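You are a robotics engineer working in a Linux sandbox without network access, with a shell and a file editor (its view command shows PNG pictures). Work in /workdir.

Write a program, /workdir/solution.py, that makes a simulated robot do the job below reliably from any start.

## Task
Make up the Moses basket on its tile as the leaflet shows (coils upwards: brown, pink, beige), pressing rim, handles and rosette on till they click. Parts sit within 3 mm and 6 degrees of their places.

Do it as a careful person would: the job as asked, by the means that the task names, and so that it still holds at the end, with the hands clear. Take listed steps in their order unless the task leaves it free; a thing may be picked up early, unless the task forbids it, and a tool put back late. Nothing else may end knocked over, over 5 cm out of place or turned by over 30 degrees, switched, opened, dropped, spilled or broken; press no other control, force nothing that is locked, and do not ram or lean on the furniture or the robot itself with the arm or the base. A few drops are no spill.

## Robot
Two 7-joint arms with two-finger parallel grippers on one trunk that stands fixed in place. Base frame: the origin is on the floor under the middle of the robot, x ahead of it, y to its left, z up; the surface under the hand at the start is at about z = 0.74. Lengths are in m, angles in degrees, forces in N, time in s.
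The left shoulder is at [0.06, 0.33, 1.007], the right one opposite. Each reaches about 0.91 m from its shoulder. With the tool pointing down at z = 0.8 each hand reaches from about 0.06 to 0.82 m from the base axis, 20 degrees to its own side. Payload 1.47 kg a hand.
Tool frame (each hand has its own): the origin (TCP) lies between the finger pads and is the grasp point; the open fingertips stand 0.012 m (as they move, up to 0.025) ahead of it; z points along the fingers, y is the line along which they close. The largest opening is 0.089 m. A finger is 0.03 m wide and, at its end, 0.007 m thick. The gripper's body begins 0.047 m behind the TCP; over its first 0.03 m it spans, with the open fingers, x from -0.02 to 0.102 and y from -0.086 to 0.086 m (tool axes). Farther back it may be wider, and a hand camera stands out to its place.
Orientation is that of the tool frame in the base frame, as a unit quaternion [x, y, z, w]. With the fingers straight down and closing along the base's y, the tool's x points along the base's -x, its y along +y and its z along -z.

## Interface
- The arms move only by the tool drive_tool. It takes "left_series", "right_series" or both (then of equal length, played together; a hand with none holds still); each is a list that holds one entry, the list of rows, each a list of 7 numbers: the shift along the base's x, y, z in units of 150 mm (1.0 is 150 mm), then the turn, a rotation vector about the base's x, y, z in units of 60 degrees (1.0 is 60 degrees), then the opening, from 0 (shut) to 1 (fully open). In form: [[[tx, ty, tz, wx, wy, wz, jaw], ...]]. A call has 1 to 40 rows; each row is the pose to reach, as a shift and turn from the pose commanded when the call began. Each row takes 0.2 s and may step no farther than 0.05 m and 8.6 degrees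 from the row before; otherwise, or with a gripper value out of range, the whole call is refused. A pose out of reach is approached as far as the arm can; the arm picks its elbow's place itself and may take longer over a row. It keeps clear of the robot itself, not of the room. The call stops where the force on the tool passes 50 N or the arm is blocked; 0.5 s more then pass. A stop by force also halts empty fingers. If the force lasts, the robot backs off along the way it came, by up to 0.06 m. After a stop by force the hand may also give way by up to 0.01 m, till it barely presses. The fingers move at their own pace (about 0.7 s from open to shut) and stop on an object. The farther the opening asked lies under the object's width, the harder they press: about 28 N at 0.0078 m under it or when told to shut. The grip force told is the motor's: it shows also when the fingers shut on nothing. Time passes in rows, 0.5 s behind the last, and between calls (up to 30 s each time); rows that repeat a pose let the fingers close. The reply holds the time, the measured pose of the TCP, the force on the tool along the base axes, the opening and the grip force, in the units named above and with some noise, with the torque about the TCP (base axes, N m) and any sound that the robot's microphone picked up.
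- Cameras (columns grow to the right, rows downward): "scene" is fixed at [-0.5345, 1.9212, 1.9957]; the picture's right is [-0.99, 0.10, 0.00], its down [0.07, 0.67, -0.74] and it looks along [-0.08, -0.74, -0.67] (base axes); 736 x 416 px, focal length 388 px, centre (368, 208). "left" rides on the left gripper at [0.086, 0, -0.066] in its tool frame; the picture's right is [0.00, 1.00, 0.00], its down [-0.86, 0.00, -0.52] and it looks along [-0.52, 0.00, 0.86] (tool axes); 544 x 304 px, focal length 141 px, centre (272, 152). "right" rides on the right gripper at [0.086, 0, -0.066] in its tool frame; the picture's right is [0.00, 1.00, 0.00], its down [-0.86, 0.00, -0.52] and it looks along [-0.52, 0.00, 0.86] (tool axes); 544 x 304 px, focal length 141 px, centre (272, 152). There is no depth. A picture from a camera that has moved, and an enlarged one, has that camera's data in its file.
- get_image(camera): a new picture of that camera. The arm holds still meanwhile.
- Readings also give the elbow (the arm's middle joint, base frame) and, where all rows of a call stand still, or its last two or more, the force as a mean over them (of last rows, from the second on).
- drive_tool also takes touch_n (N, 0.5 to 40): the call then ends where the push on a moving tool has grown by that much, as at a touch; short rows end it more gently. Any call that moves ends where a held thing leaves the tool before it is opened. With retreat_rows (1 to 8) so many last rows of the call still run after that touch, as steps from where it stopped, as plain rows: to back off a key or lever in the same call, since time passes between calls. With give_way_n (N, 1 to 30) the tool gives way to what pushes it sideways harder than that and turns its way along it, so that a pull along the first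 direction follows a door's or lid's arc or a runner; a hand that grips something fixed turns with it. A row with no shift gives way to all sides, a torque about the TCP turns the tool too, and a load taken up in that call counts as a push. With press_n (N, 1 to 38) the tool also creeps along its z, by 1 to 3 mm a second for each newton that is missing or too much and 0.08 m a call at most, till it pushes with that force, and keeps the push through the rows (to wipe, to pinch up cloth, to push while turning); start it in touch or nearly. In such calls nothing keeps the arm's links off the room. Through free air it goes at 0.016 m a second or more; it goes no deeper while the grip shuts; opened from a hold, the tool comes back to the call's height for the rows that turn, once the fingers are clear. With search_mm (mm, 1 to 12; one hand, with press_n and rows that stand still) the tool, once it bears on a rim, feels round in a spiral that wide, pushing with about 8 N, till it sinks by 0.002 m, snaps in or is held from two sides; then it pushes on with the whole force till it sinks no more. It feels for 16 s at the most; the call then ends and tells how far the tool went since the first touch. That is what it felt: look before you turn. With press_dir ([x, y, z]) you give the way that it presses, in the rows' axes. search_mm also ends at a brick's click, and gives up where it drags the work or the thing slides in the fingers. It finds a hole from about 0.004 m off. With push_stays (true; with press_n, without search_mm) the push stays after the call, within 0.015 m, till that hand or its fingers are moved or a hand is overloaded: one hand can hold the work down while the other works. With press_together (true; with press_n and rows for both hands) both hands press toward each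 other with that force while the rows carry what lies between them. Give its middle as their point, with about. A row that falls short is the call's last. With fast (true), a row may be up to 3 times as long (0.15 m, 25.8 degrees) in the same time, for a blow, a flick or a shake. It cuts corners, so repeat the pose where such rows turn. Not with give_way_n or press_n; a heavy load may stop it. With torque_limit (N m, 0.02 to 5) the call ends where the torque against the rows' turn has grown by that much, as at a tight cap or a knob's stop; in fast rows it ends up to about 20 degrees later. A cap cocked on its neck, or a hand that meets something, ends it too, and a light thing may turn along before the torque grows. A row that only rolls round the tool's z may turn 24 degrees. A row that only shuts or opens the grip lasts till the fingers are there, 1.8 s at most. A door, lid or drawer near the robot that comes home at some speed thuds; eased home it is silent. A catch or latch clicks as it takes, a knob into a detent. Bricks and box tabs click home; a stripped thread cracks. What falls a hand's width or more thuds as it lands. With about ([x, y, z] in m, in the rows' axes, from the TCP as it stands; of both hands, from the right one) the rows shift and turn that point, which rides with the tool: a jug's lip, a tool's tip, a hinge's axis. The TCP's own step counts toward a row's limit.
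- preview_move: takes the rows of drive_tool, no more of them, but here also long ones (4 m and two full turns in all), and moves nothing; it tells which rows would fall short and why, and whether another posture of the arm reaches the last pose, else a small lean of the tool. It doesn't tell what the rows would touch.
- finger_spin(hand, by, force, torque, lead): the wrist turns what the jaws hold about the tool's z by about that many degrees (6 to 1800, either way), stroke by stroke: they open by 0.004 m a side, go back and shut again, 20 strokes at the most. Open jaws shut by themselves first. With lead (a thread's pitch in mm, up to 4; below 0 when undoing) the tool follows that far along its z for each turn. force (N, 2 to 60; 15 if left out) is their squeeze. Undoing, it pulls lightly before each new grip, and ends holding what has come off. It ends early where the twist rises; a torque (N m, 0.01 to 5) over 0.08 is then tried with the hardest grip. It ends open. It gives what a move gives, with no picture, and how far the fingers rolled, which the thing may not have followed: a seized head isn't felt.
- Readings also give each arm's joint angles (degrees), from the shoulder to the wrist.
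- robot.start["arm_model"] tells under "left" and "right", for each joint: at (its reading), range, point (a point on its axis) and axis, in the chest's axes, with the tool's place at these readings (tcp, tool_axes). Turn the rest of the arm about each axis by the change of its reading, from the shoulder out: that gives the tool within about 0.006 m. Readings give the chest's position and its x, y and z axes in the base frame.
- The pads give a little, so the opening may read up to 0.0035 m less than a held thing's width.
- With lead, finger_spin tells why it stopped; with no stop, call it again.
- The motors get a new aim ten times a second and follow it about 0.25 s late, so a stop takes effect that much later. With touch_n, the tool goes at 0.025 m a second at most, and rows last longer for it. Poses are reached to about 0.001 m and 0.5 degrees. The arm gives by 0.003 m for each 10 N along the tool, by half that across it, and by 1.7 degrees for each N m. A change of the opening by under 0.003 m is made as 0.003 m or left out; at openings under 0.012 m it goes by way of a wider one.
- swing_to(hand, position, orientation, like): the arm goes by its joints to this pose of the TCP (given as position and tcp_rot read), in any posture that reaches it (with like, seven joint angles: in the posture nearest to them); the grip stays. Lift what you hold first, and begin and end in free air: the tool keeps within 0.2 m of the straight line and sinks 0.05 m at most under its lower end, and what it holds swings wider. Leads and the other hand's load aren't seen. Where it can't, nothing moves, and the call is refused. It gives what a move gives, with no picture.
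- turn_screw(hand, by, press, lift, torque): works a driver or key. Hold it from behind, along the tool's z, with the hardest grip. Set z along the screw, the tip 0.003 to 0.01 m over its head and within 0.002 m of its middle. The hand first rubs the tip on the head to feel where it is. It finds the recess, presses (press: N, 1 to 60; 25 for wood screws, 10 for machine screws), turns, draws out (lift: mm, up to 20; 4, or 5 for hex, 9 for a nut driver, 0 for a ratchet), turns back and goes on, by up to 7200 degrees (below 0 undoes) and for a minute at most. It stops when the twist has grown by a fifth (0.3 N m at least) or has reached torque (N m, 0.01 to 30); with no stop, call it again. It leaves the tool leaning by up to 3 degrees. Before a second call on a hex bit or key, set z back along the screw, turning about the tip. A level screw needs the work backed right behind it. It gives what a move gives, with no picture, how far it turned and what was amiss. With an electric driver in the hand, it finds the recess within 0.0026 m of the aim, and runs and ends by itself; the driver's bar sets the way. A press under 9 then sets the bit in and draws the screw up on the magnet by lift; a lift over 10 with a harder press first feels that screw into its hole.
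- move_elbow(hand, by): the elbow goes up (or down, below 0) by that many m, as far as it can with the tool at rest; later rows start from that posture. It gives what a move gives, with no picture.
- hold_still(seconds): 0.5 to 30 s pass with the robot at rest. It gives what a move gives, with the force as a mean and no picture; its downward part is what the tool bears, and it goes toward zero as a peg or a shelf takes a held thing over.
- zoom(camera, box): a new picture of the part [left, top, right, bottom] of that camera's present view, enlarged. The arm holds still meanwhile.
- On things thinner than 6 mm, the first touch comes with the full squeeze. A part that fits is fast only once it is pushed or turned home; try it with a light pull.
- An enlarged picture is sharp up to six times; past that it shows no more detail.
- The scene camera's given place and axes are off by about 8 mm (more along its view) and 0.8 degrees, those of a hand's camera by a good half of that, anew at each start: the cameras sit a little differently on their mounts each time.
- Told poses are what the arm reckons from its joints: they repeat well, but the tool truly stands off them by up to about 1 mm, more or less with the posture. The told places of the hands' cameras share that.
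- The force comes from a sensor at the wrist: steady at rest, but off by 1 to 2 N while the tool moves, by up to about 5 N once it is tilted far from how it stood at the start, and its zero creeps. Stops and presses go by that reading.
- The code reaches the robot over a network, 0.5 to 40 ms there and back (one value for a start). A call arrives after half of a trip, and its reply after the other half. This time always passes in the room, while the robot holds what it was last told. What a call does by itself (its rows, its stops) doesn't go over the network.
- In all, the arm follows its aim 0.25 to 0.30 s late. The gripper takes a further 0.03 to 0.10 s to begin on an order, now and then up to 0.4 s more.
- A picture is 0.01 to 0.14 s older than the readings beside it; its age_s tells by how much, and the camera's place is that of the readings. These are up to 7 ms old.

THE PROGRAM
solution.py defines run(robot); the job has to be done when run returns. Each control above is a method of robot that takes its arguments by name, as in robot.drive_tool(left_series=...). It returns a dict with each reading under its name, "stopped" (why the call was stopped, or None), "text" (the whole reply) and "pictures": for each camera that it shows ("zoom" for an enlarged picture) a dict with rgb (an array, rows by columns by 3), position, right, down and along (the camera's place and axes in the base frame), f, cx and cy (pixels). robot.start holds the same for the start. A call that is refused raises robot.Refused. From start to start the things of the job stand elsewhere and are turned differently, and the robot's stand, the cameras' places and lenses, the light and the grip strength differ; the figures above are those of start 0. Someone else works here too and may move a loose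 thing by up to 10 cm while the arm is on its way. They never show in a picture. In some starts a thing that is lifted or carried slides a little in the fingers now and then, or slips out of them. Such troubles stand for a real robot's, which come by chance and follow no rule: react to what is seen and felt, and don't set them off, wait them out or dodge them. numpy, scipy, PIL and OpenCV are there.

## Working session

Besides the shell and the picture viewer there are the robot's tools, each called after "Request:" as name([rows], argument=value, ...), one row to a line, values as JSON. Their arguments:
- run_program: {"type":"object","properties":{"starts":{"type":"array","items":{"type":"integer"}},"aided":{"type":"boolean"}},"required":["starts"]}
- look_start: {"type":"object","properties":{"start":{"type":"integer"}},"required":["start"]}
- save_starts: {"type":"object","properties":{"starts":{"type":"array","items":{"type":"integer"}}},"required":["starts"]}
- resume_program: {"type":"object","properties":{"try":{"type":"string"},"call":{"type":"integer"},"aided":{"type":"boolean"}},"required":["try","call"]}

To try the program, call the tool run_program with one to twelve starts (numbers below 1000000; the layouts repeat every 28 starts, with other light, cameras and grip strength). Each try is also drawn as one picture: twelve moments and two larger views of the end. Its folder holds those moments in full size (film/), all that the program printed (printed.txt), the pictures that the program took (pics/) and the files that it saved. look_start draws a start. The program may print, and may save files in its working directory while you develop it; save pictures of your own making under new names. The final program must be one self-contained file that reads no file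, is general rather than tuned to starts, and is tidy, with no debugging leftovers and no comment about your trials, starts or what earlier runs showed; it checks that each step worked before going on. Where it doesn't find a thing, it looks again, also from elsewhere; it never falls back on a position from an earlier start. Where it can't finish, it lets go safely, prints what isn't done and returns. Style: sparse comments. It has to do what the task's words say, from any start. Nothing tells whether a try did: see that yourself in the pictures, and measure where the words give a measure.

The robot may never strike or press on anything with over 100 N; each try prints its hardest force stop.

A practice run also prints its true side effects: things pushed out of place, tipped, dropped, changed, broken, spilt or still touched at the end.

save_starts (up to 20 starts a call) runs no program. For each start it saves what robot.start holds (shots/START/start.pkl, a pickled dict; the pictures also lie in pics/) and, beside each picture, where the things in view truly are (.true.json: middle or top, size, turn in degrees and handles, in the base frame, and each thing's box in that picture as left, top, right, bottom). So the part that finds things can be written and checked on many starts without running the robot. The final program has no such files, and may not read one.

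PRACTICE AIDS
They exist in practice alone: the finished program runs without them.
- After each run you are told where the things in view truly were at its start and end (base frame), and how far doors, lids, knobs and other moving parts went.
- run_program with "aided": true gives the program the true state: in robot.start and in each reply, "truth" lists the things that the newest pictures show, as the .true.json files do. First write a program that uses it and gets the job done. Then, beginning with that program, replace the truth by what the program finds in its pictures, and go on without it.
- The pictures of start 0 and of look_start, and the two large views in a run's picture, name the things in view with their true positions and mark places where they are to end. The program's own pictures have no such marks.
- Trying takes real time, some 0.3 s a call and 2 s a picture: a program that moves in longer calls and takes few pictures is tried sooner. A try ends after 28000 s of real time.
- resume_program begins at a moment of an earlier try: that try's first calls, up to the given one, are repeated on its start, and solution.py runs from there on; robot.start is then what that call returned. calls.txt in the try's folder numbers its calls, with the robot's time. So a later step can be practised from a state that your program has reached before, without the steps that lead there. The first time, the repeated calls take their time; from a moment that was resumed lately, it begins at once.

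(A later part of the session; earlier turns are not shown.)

```bash
cd /workdir; cat src/i_job.py
```

```text
# ---------------------------------------------------------------- the job

HOLDING = 0.7
SEARCH = [(0, 0)] + [(r * MM * np.cos(a), r * MM * np.sin(a)) for r, first in ((1.0, 0), (1.0, 45), (2.0, 0))
                     for a in np.radians(first + np.array([90, 270, 0, 180]))]


class Lost(Trouble):
    """A part is not where it was thought to be."""


class Job(Scene):
    def __init__(self, robot):
        super().__init__([Hand(robot, 'right'), Hand(robot, 'left')])
        self.rounds = 0

    # ---- moving

    def go(self, hand, target):
        path = self.route(hand, target)
        if path:
            done = hand.drive(path)
        else:
            high = max(target[2, 3], 0.98)
            hand.line(at_height(hand.aim, max(hand.aim[2, 3], 0.98)))
            done = hand.swing(at_height(target, high)) and hand.line(target)
        self.check_hold(hand)
        if not done:
            raise Trouble(f'the {hand.side} arm did not get where it should')

    def park(self, hand):
        if gap(hand.aim, hand.home)[0] > 0.01:
            hand.asked = WIDEST if hand.aim[2, 3] > 0.9 else hand.asked
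            hand.line(at_height(hand.aim, max(hand.aim[2, 3], 0.97)))
            if not hand.swing(hand.home):
                self.go(hand, hand.home)

    def use(self, hand):
        for other in self.hands:
            if other is not hand:
                self.park(other)

    def check_hold(self, hand):
        if hand.load and (hand.slipped or hand.squeeze < HOLDING / 2):
            (part, held), hand.load = hand.load, None
            part.pose = hand.pose @ held
            raise Lost(f'the {part.name} slipped out')

    # ---- looking

    def overview(self):
        """Pictures of the whole bench, each time from other places."""
        aside = 0.03 * np.array([np.sin(2.4 * self.rounds), np.sin(1.3 * self.rounds)])
        self.rounds += 1
        pictures, rows = [], [0.38, 0.56, 0.73]
        for hand, columns in zip(self.hands[::-1], ((0.31,), (-0.41, -0.06))):
            self.use(hand)
            hand.asked = WIDEST
            hand.line(at_height(hand.aim, max(hand.aim[2, 3], 0.97)))
            for y in columns:
                for x in rows:
                    point = np.r_[np.add((x, y), aside), 0.75]
                    if hand.swing(camera_view(point, 180, -15, 0.33, -16)):
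                        hand.rest()
                        pictures.append((hand, hand.look(point, 0.31)))
                rows.reverse()
        return pictures

    def survey(self, pictures=None):
        """Finds the parts that are still loose."""
        pictures = pictures or [picture for _, picture in self.overview()]
        loose = [part for part in self.parts if not part.placed]
        built = [footprint(part.shape, part.pose) for part in self.parts if part.placed]
        for part, pose in zip(loose, sort_out(loose, pictures, self.bench, built)):
            part.pose = pose
        known = [footprint(*body) for body in self.bodies() + [(TILE, self.bench.tile)]]
        self.clutter = leftovers(pictures, self.bench, known)

    def find_tile(self, pictures, board):
        slab_ = Part('tile', TILE, 'white', (0, 0, 0))
        found = [r for picture in pictures for r in spot(slab_, picture, Bench(board), 1)]
        if not found:
            return None
        return slab_.nearest(max(found, key=lambda r: r[0])[1], board)

    def begin(self):
        """Finds the bench and the parts, and how the cameras sit on their mounts."""
        for _ in range(3):
            views = self.overview()
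            pictures = [picture for _, picture in views]
            board = find_board(pictures, 0.75)
            tile = None if board is None else self.find_tile(pictures, board)
            if tile is not None:
                self.bench = Bench(board, tile)
                if all(self.true_up(hand) for hand in self.hands):
                    break
        else:
            raise Trouble('the tile was not found')
        for hand, picture in views:
            picture.camera = picture.told @ hand.fix
        board = find_board(pictures, self.bench.tile[2, 3] + TILE.low[2])
        board = self.bench.board if board is None else board
        board = fit(BOARD, board, pictures, (5, 5, 0.01, 0.01, 0.01, 1), (8, 5, 3, 2), only=('green',))[0]
        self.bench = Bench(board, self.bench.tile)
        self.survey(pictures)

    def true_up(self, hand):
        """Calibrates a hand's camera on the tile; the first hand also feels how high the tile is."""
        self.use(hand)
        tile, pictures = self.bench.tile, []
        for yaw, pitch, distance, aside in ((270, 0, 0.17, 0), (270, -10, 0.15, -20), (180, -25, 0.16, -6),
                                            (180, 0, 0.17, 0), (90, -15, 0.28, -16), (90, 0, 0.17, 0)):
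            views = [camera_view(tile[:3, 3], yaw + more, pitch + lean, distance, aside)
                     for lean in (0, 15, -15) for more in (0, 30, -30, 60, -60)]
            view = next((T for T in views if hand.reaches(T)), None)
            if view is not None:
                self.go(hand, view)
                pictures.append(hand.look(tile[:3, 3], 0.19))
        if len(pictures) < 3:
            return False
        hand.fix, tile, quality = calibrate(pictures, tile, 5 * MM if hand is self.hands[0] else 0.3 * MM)
        if hand is self.hands[0] and quality > 0.6:
            tile = at_height(tile, self.feel(hand, tile @ shift(0, -0.03) @ down(180)))
            hand.fix, tile, quality = calibrate(pictures, tile, 0.1 * MM)
        if hand is self.hands[0]:
            self.bench.tile = tile
        return quality > 0.6

    def feel(self, hand, place):
        """The height of a surface, by a touch with the fingertips."""
        hand.asked = 0.02
        above = lifted(place, fingertip(hand.asked) + 0.006)
        self.go(hand, lifted(above, 0.05))
        hand.line(above)
        if hand.line(lifted(above, -0.012), 0.5 * MM, touch_n=3, settle=0):
            raise Trouble('the tile was not felt')
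        hand.rest()
        z = hand.pose[2, 3] - fingertip(hand.opening)
        hand.line(lifted(above, 0.06))
        return z

    def refine(self, part, pose, pictures):
        """Fits a loose part's outline; gives the quality and the pose."""
        slack = (3, 3, 0.5, 0.7, 0.7, 8)
        if abs(tilt_of(pose) - tilt_of(part.lying)) > 1 or part.shape is HANDLE or part.shape is HOOD:
            slack = (3, 3, 1.0, 3, 3, 8)
        pose, quality = fit(part.shape, pose, pictures, slack, (4, 2.5, 1.5, 1, 0.8), self.bodies(part))
        if part.shape is RIM:
            pose = max((pose, pose @ turn('z', 180)), key=lambda T: pin_score(T, pictures))
        return quality, pose

    def sight(self, hand, part):
        """Looks for a part about where it was last seen."""
        for span in (2 * part.shape.radius + 0.06, 0.3):
            picture = hand.look(middle_of(part, part.pose), span)
            others = [footprint(*body) for body in self.bodies(part)]
            for score, pose in spot(part, picture, self.bench, 4):
                area = footprint(part.shape, pose)
                if score < 0.35 or any(overlap(area, other) for other in others):
                    continue
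                close = picture if span < 0.3 else hand.look(middle_of(part, pose), 2 * part.shape.radius + 0.06)
                quality, pose = self.refine(part, pose, [close])
                if quality > 0.55:
                    part.pose = pose
                    return close
        raise Lost(f'the {part.name} is not where it was')

    # ---- taking a part

    def take(self, part):
        """Grips and lifts a part; gives the hand and whether the part can be fitted in that grip."""
        picture = None
        for _ in range(5):
            way = self.plan(part)
            if way is None:
                raise Trouble(f'there is no way to grip the {part.name}')
            hand, part.pose, grip, ready = way
            view = lifted(part.pose @ grip.tool, VIEW)
            distance, angle = gap(hand.aim, view)
            if picture is not None and distance < 0.04 and angle < 35:
                break
            self.use(hand)
            hand.asked = WIDEST
            self.go(hand, view)
            picture = self.sight(hand, part)
        else:
            raise Trouble(f'the {part.name} keeps moving')
        hand.asked = grip.wide
        tool = part.pose @ grip.tool
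        back = apply(inv(tool) @ part.pose, part.shape.points)[:, 2]
        back = fingertip(grip.width) - back.min() + 0.012
        hand.line(tool @ shift(z=-back), 0.03)
        pictures = [picture, hand.look(middle_of(part, part.pose), 2 * part.shape.radius + 0.02)]
        quality, pose = self.refine(part, part.pose, pictures[1:])
        if quality < 0.45 or gap(pose, part.pose)[0] > 0.005:
            hand.line(view)
            raise Lost(f'the {part.name} has moved')
        part.pose = part.nearest(self.refine(part, pose, pictures)[1], part.pose)
        tool = part.pose @ grip.tool
        hand.line(tool @ shift(z=0.006 - back), settle=0)
        if part.shape is HANDLE:
            hand.line(lifted(tool, 0.002), 0.003, touch_n=3)
            hand.line(lifted(tool, -0.004), 0.6 * MM, touch_n=2)
        else:
            hand.line(tool, 0.003, touch_n=5)
        if gap(hand.pose, tool)[0] > 0.005 or hand.pose[2, 3] > tool[2, 3] + 0.0015:
            hand.line(view)
            raise Lost(f'the fingers met something by the {part.name}')
        self.close(hand, part, grip)
        hand.line(lifted(hand.aim, 0.03), 0.01)
        self.check_hold(hand)
        return hand, ready

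    def close(self, hand, part, grip):
        """Shuts the fingers lightly, since the lining and the rim give."""
        for under in (-0.0015, 0.002, 0.0055):
            hand.jaws(grip.width - under)
            if hand.squeeze > HOLDING and under > 0:
                break
        if hand.squeeze < HOLDING or hand.opening > grip.width + 0.003 or hand.opening < MM:
            hand.jaws(grip.wide)
            hand.line(hand.aim @ shift(z=-0.05))
            raise Lost(f'the fingers did not shut on the {part.name}')
        held = inv(hand.pose) @ part.pose
        held[1, 3] = inv(grip.tool)[1, 3]
        hand.load, hand.grip, hand.slipped = (part, held), grip, False

    def gauge(self, hand):
        """Measures how the held part sits in the fingers, where it may have slid."""
        self.check_hold(hand)
        part, held = hand.load
        shape, others = part.shape, [(p.shape, p.pose) for p in self.parts if p.placed]
        if shape in (LINING, RIM) and hand.grip.width > 0.04:
            shape = shape.squashed(min(1.0, hand.opening / hand.grip.width))
        picture = hand.look(middle_of(part, hand.pose @ held), 2 * shape.radius + 0.025)
        tool = picture.tool
        pose, quality = fit(shape, tool @ held, [picture], (2, 0.5, 0.7, 0.7, 2, 2), others=others, axes=tool)
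        slid, better = fit(shape, pose, [picture], (4, 0.5, 3, 1.5, 8, 4), (7, 4, 2.5, 1.5, 1, 0.8), others, axes=tool)
        if better > max(quality + 0.08, 0.65):
            pose, quality = slid, better
        hand.load = part, inv(tool) @ pose
        return quality

    def let_go(self, hand, spare=0.008):
        part, held = hand.load
        part.pose, hand.load = hand.pose @ held, None
        hand.jaws(hand.grip.width + spare)

    def lay_down(self, hand):
        """Lays the held part where it can be taken better."""
        self.gauge(hand)
        part, held = hand.load
        pose = self.better_place(hand, part, held, hand.grip.wide, self.things())
        if pose is None:
            raise Trouble(f'there is no room to lay the {part.name} down')
        tool = pose @ inv(held)
        self.go(hand, lifted(tool, 0.012))
        hand.line(lifted(tool, -0.3 * MM), 0.001, touch_n=3)
        self.check_hold(hand)
        self.let_go(hand)
        part.pose = pose
        hand.line(lifted(tool, 0.06), 0.02)

    def meeting(self, giver, taker):
        """Where one hand can hold out a handle, and the handle's pose there."""
        part, held = giver.load
        grip, things = fitting_grips(part)[0], self.things()
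        for rise, x, y, yaw in itertools.product((0.06, 0.09, 0.13), (0.40, 0.44, 0.36), (0, 0.08, -0.08),
                                                 (0, 20, -20)):
            give = shift(x, y, self.bench.table + rise) @ down(yaw - 90 * giver.outward, 35)
            for pose in part.alike(give @ held):
                take = pose @ grip.tool
                if (giver.reaches(give) and taker.reaches(take, take @ shift(z=-0.08))
                        and self.fits(give, 0.028, 0.04, things, 0.01, 0.01)
                        and self.fits(take, 0.0, 0.02, things, 0.01, 0.01)):
                    return give, pose
        raise Lost('there is no room to pass a handle over')

    def hand_over(self, giver):
        """Passes a handle, taken flat by its beads, to the other hand, which takes it by its arch."""
        taker = next(hand for hand in self.hands if hand is not giver)
        self.gauge(giver)
        part = giver.load[0]
        grip = fitting_grips(part)[0]
        give, pose = self.meeting(giver, taker)
        self.go(giver, give)
        taker.asked = 0.06
        self.go(taker, lifted(pose @ grip.tool @ shift(z=-0.08), 0.1))
        taker.line(pose @ grip.tool @ shift(z=-0.04))
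        try:
            giver.rest()
            self.gauge(giver)
            pose = part.nearest(giver.pose @ giver.load[1], pose)
            picture = taker.look(middle_of(part, pose), 0.05)
            seen, quality = fit(HANDLE, pose, [picture], (1, 1, 1, 1, 1, 1), only=('brown',))
            part.pose = seen if quality > 0.7 else pose
            taker.asked, tool = grip.wide, part.pose @ grip.tool
            taker.line(tool @ shift(z=-0.022))
            taker.line(tool, 0.002, touch_n=3)
            self.close(taker, part, grip)
        except Lost:
            taker.line(taker.aim @ shift(z=-0.04))
            self.park(taker)
            raise
        self.let_go(giver, 0.012)
        giver.line(giver.aim @ shift(z=-0.05), 0.02)
        self.park(giver)
        return taker

    # ---- fitting a part

    def follow(self, hand):
        """Measures the tile and the basket anew with this hand's camera."""
        built = [part for part in self.parts if part.placed]
        held = [(hand.load[0].shape, hand.pose @ hand.load[1])] if hand.load else []
        tile = self.bench.tile
        pose, quality = fit(TILE, tile, [hand.look(tile[:3, 3], 0.16)], (3, 3, 0.01, 0.01, 0.01, 2),
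                            others=[(p.shape, p.pose) for p in built] + held, only=('marble',))
        if quality < 0.6:
            raise Lost('the tile has moved')
        self.bench.tile = pose
        for part in built:
            part.pose = pose @ inv(tile) @ part.pose
        if built:
            base = built[4 if len(built) > 4 else 0]
            old, picture = base.pose, hand.look(middle_of(base, base.pose), 0.11)
            pose, quality = fit(base.shape, old, [picture], (1, 1, 0.05, 0.1, 0.1, 1.5), (1.5, 1, 0.8),
                                self.bodies(base) + held)
            if quality > 0.55:
                for part in built:
                    part.pose = pose @ inv(old) @ part.pose

    def fitting_pose(self, hand):
        """The tool's pose with the held part on its seat."""
        part, held = hand.load
        seat = self.seat(part)
        return min((T @ inv(held) for T in part.alike(seat)), key=lambda T: gap(T, seat @ down(180))[1])

    def fit_on(self, hand):
        part = hand.load[0]
        self.go(hand, lifted(self.fitting_pose(hand), part.entry + (0.022 if part.bedding else 0.014)))
        hand.snapped = False
        for count, miss in enumerate(SEARCH):
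            if count % 5 == 0:
                hand.line(lifted(self.fitting_pose(hand), part.entry + (0.014 if part.bedding else 0.007)), 0.005)
                self.follow(hand)
                self.gauge(hand)
            if self.lower(hand, shift(*miss) @ self.fitting_pose(hand)):
                break
        else:
            raise Lost(f'the {part.name} does not go on')
        if part.shape is HANDLE:
            hand.press()
        self.let_go(hand)
        part.pose, part.placed = self.seat(part), True
        hand.line(lifted(hand.aim, 0.045), 0.008)
        self.inspect(hand, part)
        if part.click:
            self.press_home(hand, part)

    def lower(self, hand, target):
        """Lowers the held part onto its seat; tells whether it went on, and lifts it off again if not."""
        part = hand.load[0]
        start, end = lifted(target, part.entry + 0.002), lifted(target, -0.002)
        if part.bedding:
            end = at_height(target, self.bench.tile[2, 3] + (PIN_TOP + 1.5) * MM + fingertip(hand.opening))
            start = at_height(start, max(start[2, 3], end[2, 3] + MM))
        arrived = hand.line(hand.creep(start) @ end, MM, touch_n=2.0)
        self.check_hold(hand)
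        if arrived and not part.bedding:
            self.gauge(hand)
        short = (hand.pose @ hand.load[1])[2, 3] - self.seat(part)[2, 3]
        self.note('short', round(short / MM, 1), 'of', round(part.entry / MM, 1), 'off', (hand.pose - target)[:2, 3] / MM)
        if short < part.entry - 0.0025 or (arrived and part.bedding):
            return True
        hand.line(at_height(hand.aim, start[2, 3] + 0.002), 0.002)
        return False

    def press_home(self, hand, part):
        """Presses on a part with the fingertips till it clicks; the rim is pressed on its four middle pins."""
        grip = {RIM: Grip(0, 0, 13.7, 45, 180), ROSETTE: Grip(0, 0, 11.5, 0, 180)}.get(part.shape)
        for _ in range(3):
            if hand.snapped:
                return
            if part.shape is HANDLE:
                grip = fitting_grips(part)[0]
            tool = min((T @ grip.tool for T in part.alike(part.pose)), key=lambda T: gap(T, hand.aim)[1])
            hand.asked = grip.wide if part.shape is HANDLE else grip.width
            hand.line(lifted(tool, 0.025))
            end = hand.creep(lifted(tool, 0.004), 0.004) @ lifted(tool, -0.003)
            if not hand.line(end, 0.0007, touch_n=3) or part.shape is HANDLE:
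                if part.shape is HANDLE:
                    hand.jaws(0.0)
                hand.press()
                if part.shape is HANDLE:
                    hand.jaws(grip.wide)
            hand.line(lifted(hand.aim, 0.04), 0.008)
            self.inspect(hand, part)
        if not hand.snapped:
            print(f'The {part.name} was not heard to click.')

    def inspect(self, hand, part):
        """Checks that a part lies on its seat."""
        hand.jaws(WIDEST)
        part.placed = False
        self.follow(hand)
        seat = self.seat(part)
        picture = hand.look(middle_of(part, seat), 2 * part.shape.radius + 0.02)
        others = [(p.shape, p.pose) for p in self.parts if p.placed] + [(TILE, self.bench.tile)]
        pose, quality = fit(part.shape, seat, [picture], (2, 2, 0.3, 0.5, 0.5, 3), others=others)
        self.note('seated', part.name, (inv(seat) @ pose)[:3, 3] / MM, np.degrees(rotvec(inv(seat) @ pose)), quality)
        part.pose, part.placed = pose, True

    def note(self, *words):
        pass

    def add(self, part):
        for _ in range(8):
            try:
                for hand in self.hands:
                    if hand.load:
                        self.lay_down(hand)
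                if part.pose is None:
                    raise Lost(f'the {part.name} was not found')
                hand, ready = self.take(part)
                if ready:
                    return self.fit_on(self.hand_over(hand) if part.shape is HANDLE else hand)
            except Lost as trouble:
                self.note('LOST', trouble)
                if not any(hand.load for hand in self.hands):
                    self.survey()
        raise Trouble(f'the {part.name} could not be fitted')


def run(robot):
    job = Job(robot)
    try:
        job.begin()
        for part in job.parts:
            job.add(part)
    except Trouble as trouble:
        print('Not done:', ', '.join(p.name for p in job.parts if not p.placed), '-', trouble)
    for hand in job.hands:
        job.park(hand)
```

```bash
cd /workdir; cat x_trace.py mk.sh mkr.py lg.sh lq.sh x_run.py x_fits.py sub.py t_plan.py truth.py
```

```text
# ======================= debugging wrappers (not part of the final program)
import pickle,time as _time,traceback as _tb
np.set_printoptions(precision=2,suppress=True,linewidth=220)
_S=dict(n=0,k=0,f=None,clock=0,job=None)
def log(*a):
    if _S['f'] is None:_S['f']=open('log.txt','w')
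    print(*a,file=_S['f'],flush=True)
def _p(T): return '(%.1f %.1f %.1f y%.1f t%.1f)'%(*T[:3,3]*1000,yaw_of(T),tilt_of(T))
class _Robot:
    def __init__(s,r):s.r=r;s.start=r.start;s.Refused=r.Refused
    def __getattr__(s,name):
        def call(**k):
            try:r=getattr(s.r,name)(**k)
            except s.r.Refused as e:log('   REFUSED',name,e);raise
            _S['n']+=1;_S['clock']=r.get('clock',_S['clock'])
            if name not in('zoom','swing_to') or r['stopped']:
                side=k.get('hand') or ('left' if 'left_series' in k else 'right' if 'right_series' in k else _S.get('side','right'));_S['side']=side
                extra=[l for l in r['text'].split('\n') if l.strip() and not l.startswith(('left_','right_','chest','clock')) and 'joints allow' not in l]
                log('     #%d %.1fs'%(_S['n'],_S['clock']),name[:5],side[0],len(k.get(side+'_series',[[]])[0]),{a:b for a,b in k.items() if 'series' not in a and a not in('hand','position','orientation','like','seconds')} or '',np.array(r[side+'_position'])*1000,'F',np.array(r[side+'_contact_force']),'op %.1f/%.1f'%(r[side+'_opening']*1000,r[side+'_grasp_force']),'STOP '+r['stopped'][:34]+r['stopped'][34:].replace('the force on the tool changed by as much as was asked; the commanded pose now lies on the row\'s line, as far along as the tool got','TOUCH') if r['stopped'] else '',[e for e in extra if not r['stopped'] or r['stopped'] not in e] or '')
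            return r
        return call
_fit=fit
def fit(shape,pose,pictures,slack,*a,**k):
    T,q=_fit(shape,pose,pictures,slack,*a,**k)
    who=sys._getframe(1).f_code.co_name;D=inv(pose)@T;_S['k']+=1
    log('   fit%03d'%_S['k'],who,_p(T),'d',D[:3,3]*1000,np.degrees(rotvec(D)),'q %.2f'%q)
    if shape is not BOARD:
        p=pictures[-1];im=np.ascontiguousarray(p.rgb[:,:,::-1]).astype('u1');others=a[1] if len(a)>1 else k.get('others',())
        m=match(shape,T,p,.8*MM,others,k.get('only'))
        if m:
            for u,good in zip(p.project(apply(T,m['points'])),(m['weight']>.2)&(np.abs(misfit(m,p.project(apply(T,m['points']))))<.5)):
                x,y=np.round(u).astype(int);im[y,x]=(0,255,255) if good else (0,0,255)
        cv2.putText(im,'%d %s q%.2f'%(_S['k'],who,q),(4,16),0,.5,(255,255,255))
        _S.setdefault('ims',{})[_S['k']]=cv2.imencode('.jpg',im,[1,92])[1]
        _S.setdefault('fits',{})[_S['k']]=dict(who=who,pose=pose,T=T,q=q,name=_S.get('part'),pics=[p.n for p in pictures])
    return T,q
import sys
def _check(j,name,arg):
    st=dict(step=name,arg=getattr(arg,'name',None) or arg.side,part=_S['part'],rounds=j.rounds,bench=(j.bench.board,j.bench.tile),clutter=j.clutter,
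      parts=[{k:v for k,v in p.__dict__.items() if k not in('shape','lying','seat','colour','period','click','bedding')} for p in j.parts],
      hands=[{k:((v[0].name,v[1]) if k=='load' and v else v.__dict__ if k=='grip' else v) for k,v in h.__dict__.items() if k not in('robot','chain','reply','home')} for h in j.hands],
      start={k:v for k,v in _S['start'].items() if k!='pictures'})
    _S.setdefault('checks',{})[_S['n']]=pickle.dumps(st)
def _restore(robot,st):
    now=robot.start;robot.start=_S['start']=dict(st['start'],pictures={s:dict(rgb=np.zeros((304,544,3)),f=140.6,cx=272,cy=152) for s in('left','right')})
    j=Job(robot);j.rounds=st['rounds'];j.bench=Bench(*st['bench']);j.clutter=st['clutter'];_S['part']=st['part']
    for p,d in zip(j.parts,st['parts']):p.__dict__.update(d)
    by={p.name:p for p in j.parts}
    for h,d in zip(j.hands,st['hands']):
        h.__dict__.update(d);by[h.side]=h
        if h.load:h.load=by[h.load[0]],h.load[1]
        if 'grip' in d:h.grip=Grip(0,0,0,10,0);h.grip.__dict__.update(d['grip'])
    return j,by[st['arg']]
def _resume(robot):
    import base64
    st=pickle.loads(base64.b64decode(RESUME[1]));_S['n']=RESUME[0];j,arg=_restore(robot,st)
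    if 'experiment' in globals():return experiment(j,arg)
    if st['step']=='hand_over':j.fit_on(j.hand_over(arg))
    elif st['step']!='add':getattr(j,st['step'])(arg)
    for p in [p for p in j.parts if not p.placed][:RESUME[2]]:j.add(p)
    for h in j.hands:j.park(h)
def _wrap(cls,name,show=None):
    f=getattr(cls,name)
    def g(self,*a,**k):
        if name=='add':_S['part']=a[0].name
        if name in('add','fit_on','hand_over','lay_down'):_check(self,name,a[0])
        if not show:log(('== ' if name=='add' else '  ')+name,*[getattr(x,'name',getattr(x,'side','')) for x in a],'#%d'%_S['n'])
        r=f(self,*a,**k)
        if show:show(self,r,*a)
        return r
    setattr(cls,name,g)
for _n in('add','take','lay_down','hand_over','fit_on','true_up','overview'):_wrap(Job,_n)
_wrap(Job,'plan',lambda s,r,p:log('   plan',p.name,_p(p.pose),r and (r[0].side,'pitch',r[2].pitch,'width %.1f'%(r[2].width*1000),r[3])))
_wrap(Job,'survey',lambda s,r,*a:log('  survey',*['%s %s;'%(p.name,'NONE' if p.pose is None else _p(p.pose)) for p in s.parts if not p.placed],'clutter',len(s.clutter)))
_wrap(Job,'route',lambda s,r,*a:r is None and log('   NO ROUTE',_p(a[0].aim),_p(a[1])))
_wrap(Job,'gauge',lambda s,r,h,*a:h.load and log('   held off by',(h.load[1]@h.grip.tool)[:3,3]*1000,np.degrees(rotvec(h.load[1]@h.grip.tool))))
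def _keep(s,p,*a):
    p.n=_S['n'];_S.setdefault('pics',{})[p.n]=dict(p.__dict__,rgb=None,side=s.side)
_wrap(Hand,'look',_keep)
Job.note=lambda s,*w:log('  NOTE',*w)
_init=Job.__init__
def _i(s,r):_init(s,r);_S['job']=s
Job.__init__=_i
_run=run
def run(robot):
    t=_time.process_time()
    _S['start']=robot.start
    try:(_resume if 'RESUME' in globals() else _run)(_Robot(robot))
    except Exception:log(_tb.format_exc());print(_tb.format_exc()[-600:])
    j=_S['job'];log('END cpu %.0f'%(_time.process_time()-t),'clock',_S['clock'],'calls',_S['n'])
    pickle.dump(dict(checks=_S.get('checks'),ims=_S.get('ims'),fits=_S.get('fits'),pics=_S.get('pics'),fix={h.side:h.fix for h in j.hands},bench=j.bench and (j.bench.board,j.bench.tile),poses={p.name:p.pose for p in j.parts}),open('dbg.pkl','wb'))
#!/bin/bash
cd /workdir; cat src/[a-z]*.py > solution.py
[ "$1" = final ] || cat x_trace.py >> solution.py
python -c "import ast;ast.parse(open('solution.py').read())"
"""python mkr.py TRY CALL [number of parts] [experiment file]: solution.py that resumes from a checkpoint"""
import sys,glob,pickle,base64,os
os.system('./mk.sh')
d=pickle.load(open(glob.glob('runs/'+(sys.argv[1].replace('_','_start') if '_' in sys.argv[1] else sys.argv[1]+'*')+'/dbg.pkl')[0],'rb'));c=int(sys.argv[2])
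with open('solution.py','a') as f:
    f.write('\nRESUME=(%d,%r,%d)\n'%(c,base64.b64encode(d['checks'][c]),int(sys.argv[3]) if len(sys.argv)>3 else 99))
    if len(sys.argv)>4:f.write(open(sys.argv[4]).read())
#!/bin/bash
# lg.sh RUN [pattern]: short log
sed -e "s/STOP stopped in row \([0-9]*\) ([a-z]* hand): the force on the tool changed.*got/TOUCH@\1/; s/{'touch_n': \([0-9.]*\)}/t\1/; s/  */ /g" $(ls -d runs/${1%_*}_start${1#*_} runs/${1}_* 2>/dev/null | head -1)/log.txt | cut -c1-${2:-170}
#!/bin/bash
# lq.sh RUN: log without the uneventful moves
./lg.sh $1 $2 | grep -v "drive . [0-9]* \(t[0-9.]* \)\?\[.*F \[ *-\?0\.[0-9]* *-\?0\.[0-9]* *-\?0\.[0-9]* *\] op [0-9.]*/[0-9.]* *$" | grep -v "^ *File\|^ *~\|^ *\^\|hold_"
from x_lib import *
import json
def run_pics(run):
    """pictures of a run with the camera data that the program used"""
    d=glob.glob('runs/'+(run.replace('_','_start') if '_' in run else run+'*'))[0];dbg=pickle.load(open(d+'/dbg.pkl','rb'))
    fs=sorted(glob.glob(d+'/pics/*zoom.png'),key=lambda f:int(f.split('/')[-1].split('_')[0]));ks=sorted(dbg['pics'])
    out={}
    for f,k in zip(fs[-len(ks):],ks):
        out[k]=load_pic(dict(dbg['pics'][k],rgb=cv2.imread(f)[:,:,::-1]))
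    return dbg,out
def overlay(items,p,scale=1.5):
    im=cv2.resize(p.rgb[:,:,::-1].astype('u1'),None,fx=scale,fy=scale,interpolation=cv2.INTER_CUBIC)
    for i,(sh,T) in enumerate(items):
        m=match(sh,T,p,1*MM,items[:i]+items[i+1:])
        if m:
            for u in p.project(apply(T,m['points'])):cv2.circle(im,tuple(np.round((u+.5)*scale-.5).astype(int).tolist()),0,(0,255,255),-1)
    return im
def grid(ims,cols=2,fn='pics/t.png'):
    ims=list(ims);ims+=[ims[0]*0]*(-len(ims)%cols)
    cv2.imwrite(fn,np.vstack([np.hstack(ims[i:i+cols]) for i in range(0,len(ims),cols)]))
import pickle,sys,cv2,numpy as np,glob
d=pickle.load(open(glob.glob('runs/'+(sys.argv[1].replace('_','_start') if '_' in sys.argv[1] else sys.argv[1]+'*')+'/dbg.pkl')[0],'rb'))
ks=[]
for a in sys.argv[2:]:
    ks+=list(range(int(a.split('-')[0]),int(a.split('-')[-1])+1))
ims=[cv2.imdecode(d['ims'][k],1) for k in ks if k in d['ims']]
cols=2 if len(ims)<=4 else 3
ims+=[ims[0]*0]*(-len(ims)%cols)
cv2.imwrite('pics/t.png',np.vstack([np.hstack(ims[i:i+cols]) for i in range(0,len(ims),cols)]))
def sub(f,a,b,n=1):
    f=f if '/' in f or '.' in f else __import__('glob').glob(f'src/{f}_*.py')[0]
    s=open(f).read();assert s.count(a)>=1,(f,a);open(f,'w').write(s.replace(a,b) if n==0 else s.replace(a,b,n))
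def cut(f,a,b,new):
    """replace from a up to (not including) b"""
    f=f if '/' in f or '.' in f else __import__('glob').glob(f'src/{f}_*.py')[0]
    s=open(f).read();i=s.index(a);j=s.index(b,i+1) if b else len(s);open(f,'w').write(s[:i]+new+s[j:])
from x_lib import *
exec(''.join(open(f).read() for f in sorted(glob.glob('/workdir/src/[f-h]*.py'))))
class R: pass
def scene(s):
    r=R();r.start=pickle.load(open(f'shots/{s}/start.pkl','rb'));tr=truth(s);c=tr['small marble tile']['centre']
    sc=Scene([Hand(r,'right'),Hand(r,'left')])
    bx=.085
    sc.bench=Bench(level(c[0]+bx,c[1],.749,-90),level(c[0],c[1],.759,-90));tr=dict(tr)
    for p in sc.parts:
        k=[k for k in tr if k.startswith(N[p.name])]
        if k:
            t=tr.pop(k[0]);p.pose=sc.bench.rest(p,np.array(t['centre'][:2]),t['yaw']);p.tt=t['tilt']
    return sc
if __name__=='__main__':
  for s in map(int,sys.argv[1:]):
    sc=scene(s);out=[];t=time.time()
    for p in sc.parts:
        if p.pose is not None:
            w=sc.plan(p)
            out.append(p.name[:5]+':'+('NONE(%.2f %.2f t%.0f/%d)'%(*p.pose[:2,3],tilt_of(p.pose),p.tt) if w is None else w[0].side[0].upper()+('' if w[3] else '~%d/%.0f'%(w[2].pitch,w[2].width*1000))))
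        p.pose=sc.seat(p);p.placed=True
    print(s,' '.join(out),'%.0fs'%(time.time()-t),flush=True)
import json,glob
def truth(s):
    d={}
    for c in ('scene','left','right'):
        for t in json.load(open(f'shots/{s}/pics/000_{c}.true.json'))['things']:
            k=t['name']
            if k=='twine handle':
                k+=' %.3f %.3f'%tuple(t['centre'][:2])
            d[k]=t
    return d
if __name__=='__main__':
    import collections,pickle
    by=collections.defaultdict(list)
    for s in range(28):
        for k,t in truth(s).items(): by[t['name']].append((s,t))
    for n,l in by.items():
        print(n,len(l))
        for s,t in l: print('  ',s,t['centre'],t['size'] if s==l[0][0] or t['size']!=l[0][1]['size'] else '',t['yaw'],t['tilt'],t['foot_top_z'],{k:v for k,v in t.items() if k not in('name','centre','size','yaw','tilt','foot_top_z','box')} or '')
```

```bash
cd /workdir; ls runs | tail -15; ls runs/025_start6; cat x_lib.py; ./mk.sh; nproc; python t_plan.py $(seq 0 27)
```

```text
024_start11
024_start2
024_start3
024_start5
024_start6
025_start0
025_start1
025_start11
025_start12
025_start13
025_start14
025_start2
025_start3
025_start5
025_start6
calls.txt
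dbg.pkl
film
film.png
log.txt
pics
printed.txt
solution.py
import glob,pickle,sys,time
exec(''.join(open(f).read() for f in sorted(glob.glob('/workdir/src/[a-e]*.py'))))
np.set_printoptions(precision=2,suppress=True,linewidth=170)
from truth import truth
from x_sheet import sheet
def load_pic(d):
    p=Picture.__new__(Picture);p.__dict__.update(d);p.rgb=p.rgb.astype(np.float32);return p
def load_pic(d,cast=np.zeros(3)):
    p=Picture.__new__(Picture);p.__dict__.update(d);p.rgb=p.rgb.astype(np.float32)
    if 'cast' not in d:p.cast=colour_cast(p.rgb,cast)
    return p
N={'lining':'hessian lining','brown coil':'brown twine coil','pink coil':'pink twine coil','beige coil':'beige twine coil','rim':'pinned rim','mattress':'oval mattress','quilt':'gingham quilt','pillow':'tiny pillow','hood':'gingham hood','first handle':'twine handle','second handle':'twine handle','rosette':'ribbon rosette'}
2
0 linin:R brown:R pink :R beige:R rim:R mattr:L~22/36 quilt:R pillo:L hood:R~12/55 first:L secon:R~22/28 1s
1 linin:R brown:R pink :L~0/55 beige:R rim:R~0/11 mattr:L~22/36 quilt:R~22/33 pillo:L hood:R first:L secon:R 1s
2 linin:L~0/44 brown:R pink :R beige:R rim:R mattr:R quilt:R~12/33 pillo:L hood:R~22/55 first:L secon:R~-12/28 1s
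3 linin:L brown:R pink :L beige:R rim:R mattr:R~12/80 quilt:R pillo:L hood:R first:L secon:R~22/28 0s
4 linin:L brown:R pink :L beige:R rim:R~22/59 mattr:NONE(0.79 0.16 t0/0) quilt:R~12/33 pillo:L hood:R first:L~12/28 secon:R~12/28 1s
5 linin:L brown:R pink :L beige:R rim:R mattr:L~22/80 quilt:R~22/46 hood:R first:L 1s
6 linin:L brown:R pink :L beige:R rim:L~12/11 mattr:L quilt:R~12/33 pillo:L hood:R~32/55 first:L secon:R 1s
7 linin:L brown:R pink :L beige:R rim:L mattr:L quilt:L~32/46 pillo:L hood:R first:L secon:NONE(0.47 -0.32 t95/89) 0s
8 linin:L~0/44 brown:R pink :R beige:R rim:R~12/59 mattr:R~32/80 quilt:NONE(0.74 -0.13 t0/0) pillo:L~0/25 hood:R~32/25 first:L secon:L 1s
9 linin:R brown:R pink :L beige:R rim:R mattr:L~32/36 quilt:R pillo:L hood:R first:NONE(0.45 -0.07 t97/97) secon:R roset:L~0/12 1s
10 linin:L brown:R pink :L beige:R rim:R~12/59 mattr:L quilt:R~0/46 pillo:L hood:R first:L~22/28 secon:R 0s
11 linin:R brown:R pink :R beige:R rim:R~12/59 mattr:R~22/36 quilt:R~12/33 hood:R first:L secon:R~12/28 2s
12 linin:L brown:R pink :L beige:R~0/10 rim:L~0/11 mattr:L~22/36 quilt:R pillo:L hood:R~12/55 first:L~-32/28 secon:R 1s
13 linin:L brown:R pink :L beige:R rim:R~12/11 mattr:R~22/36 quilt:R hood:R first:L secon:R 1s
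14 linin:R brown:R pink :L beige:R rim:R~12/59 mattr:L quilt:R pillo:L~12/25 hood:R first:L~12/28 secon:R 1s
15 linin:R brown:R pink :R beige:R rim:R mattr:L~12/36 quilt:R~32/46 pillo:L~32/25 hood:R first:L secon:R~12/28 roset:L~0/12 2s
16 linin:R brown:R pink :L beige:R rim:R~12/59 mattr:L quilt:R pillo:L hood:R first:L~12/28 secon:L 0s
17 linin:R brown:R pink :L beige:R rim:R mattr:L quilt:R pillo:L hood:R first:L secon:L 0s
18 linin:L brown:R pink :L beige:R rim:L mattr:L quilt:R~22/33 pillo:L hood:R first:L~22/28 secon:R 0s
19 linin:L brown:R pink :R beige:R rim:R~12/59 mattr:L~12/36 quilt:R pillo:L hood:R first:L secon:R 0s
20 linin:R brown:R pink :R beige:R rim:R mattr:L quilt:R~32/33 pillo:L hood:R first:L secon:L roset:L~0/12 1s
21 linin:L brown:R pink :L beige:R rim:R mattr:L~0/36 quilt:R~22/33 pillo:L hood:R first:L secon:R 1s
22 linin:R brown:R~0/8 pink :L beige:R rim:R~12/59 mattr:L quilt:R pillo:L hood:R first:L secon:R 1s
23 linin:R brown:R pink :R beige:R rim:R~0/59 mattr:L~22/36 quilt:R pillo:L hood:R~12/55 first:NONE(0.47 0.18 t97/97) secon:R 1s
24 linin:R brown:R pink :R beige:R rim:R mattr:L~12/36 quilt:R pillo:L~12/25 hood:R first:L~12/28 secon:R 1s
25 linin:L brown:R pink :R beige:R rim:R mattr:R~22/36 quilt:R~12/33 pillo:L hood:R first:NONE(0.48 0.12 t98/84) secon:NONE(0.46 -0.15 t97/97) 1s
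26 linin:R brown:R pink :R beige:R rim:R mattr:R~12/36 quilt:R pillo:L hood:R first:L secon:R~12/28 0s
27 linin:R brown:R pink :L beige:R rim:R mattr:L quilt:R~32/33 pillo:L hood:R first:L secon:R 0s
```

View /workdir/start0/pics/000_scene.png

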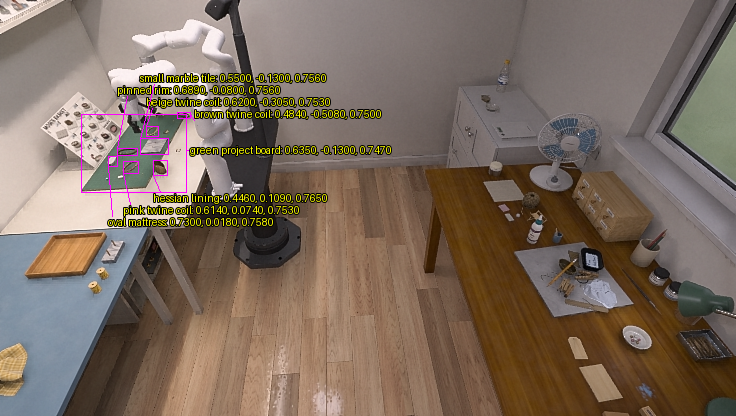

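View /workdir/runs/025_start13/film.png

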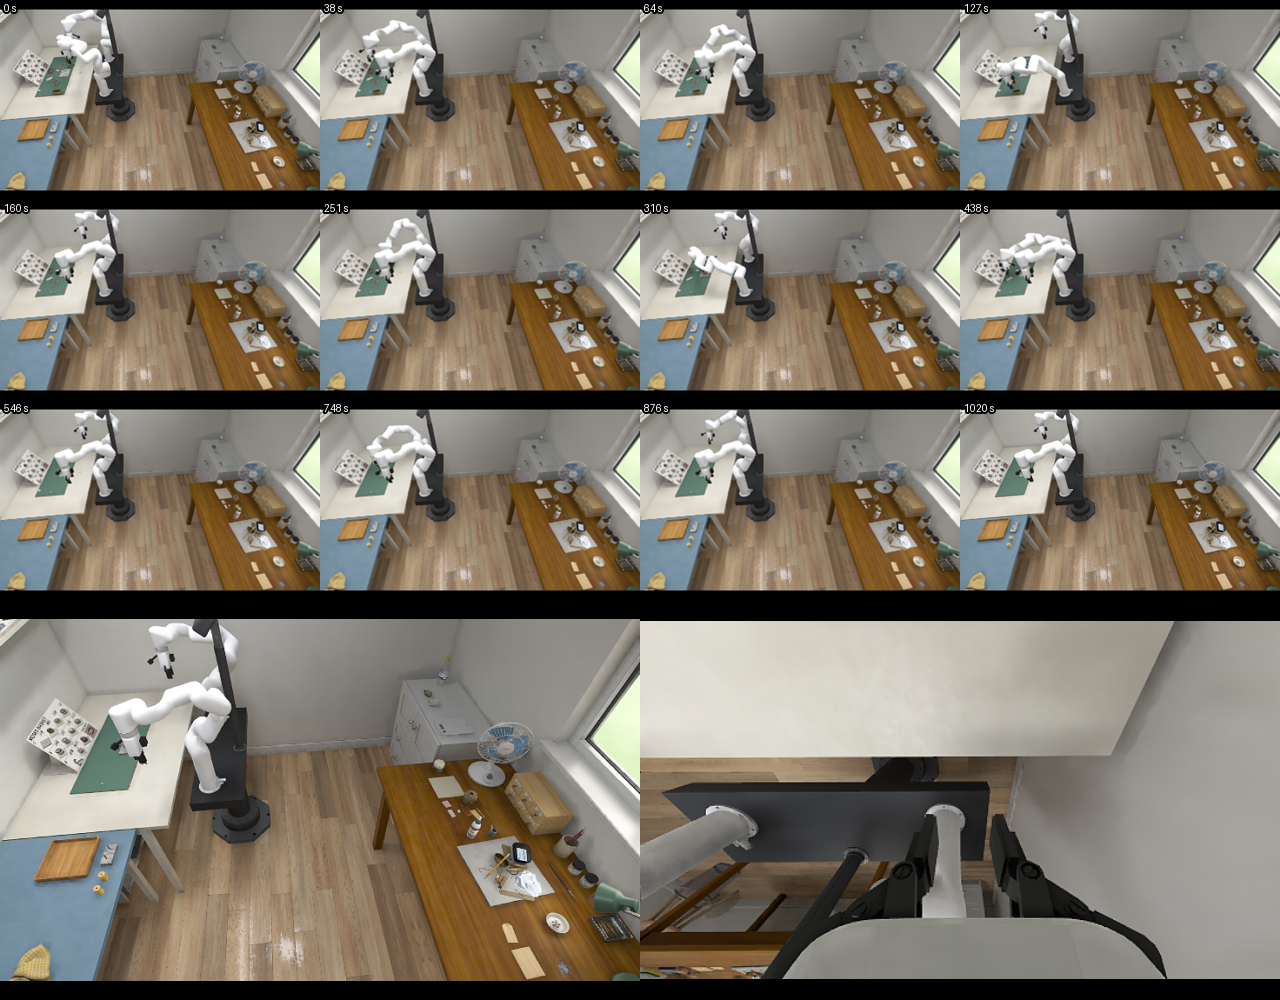

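```bash
cd /workdir; ./lq.sh 025_13 150 | awk '/== hood/,0' | head -150; cat runs/025_start13/printed.txt | tail -30
```

```text
Not done: second handle, rosette - there is no room to lay the second handle down
```

```bash
cd /workdir; ./lq.sh 025_13 150 | sed -n '/== hood/,$p' | head -130
```

```text
(no output)
```

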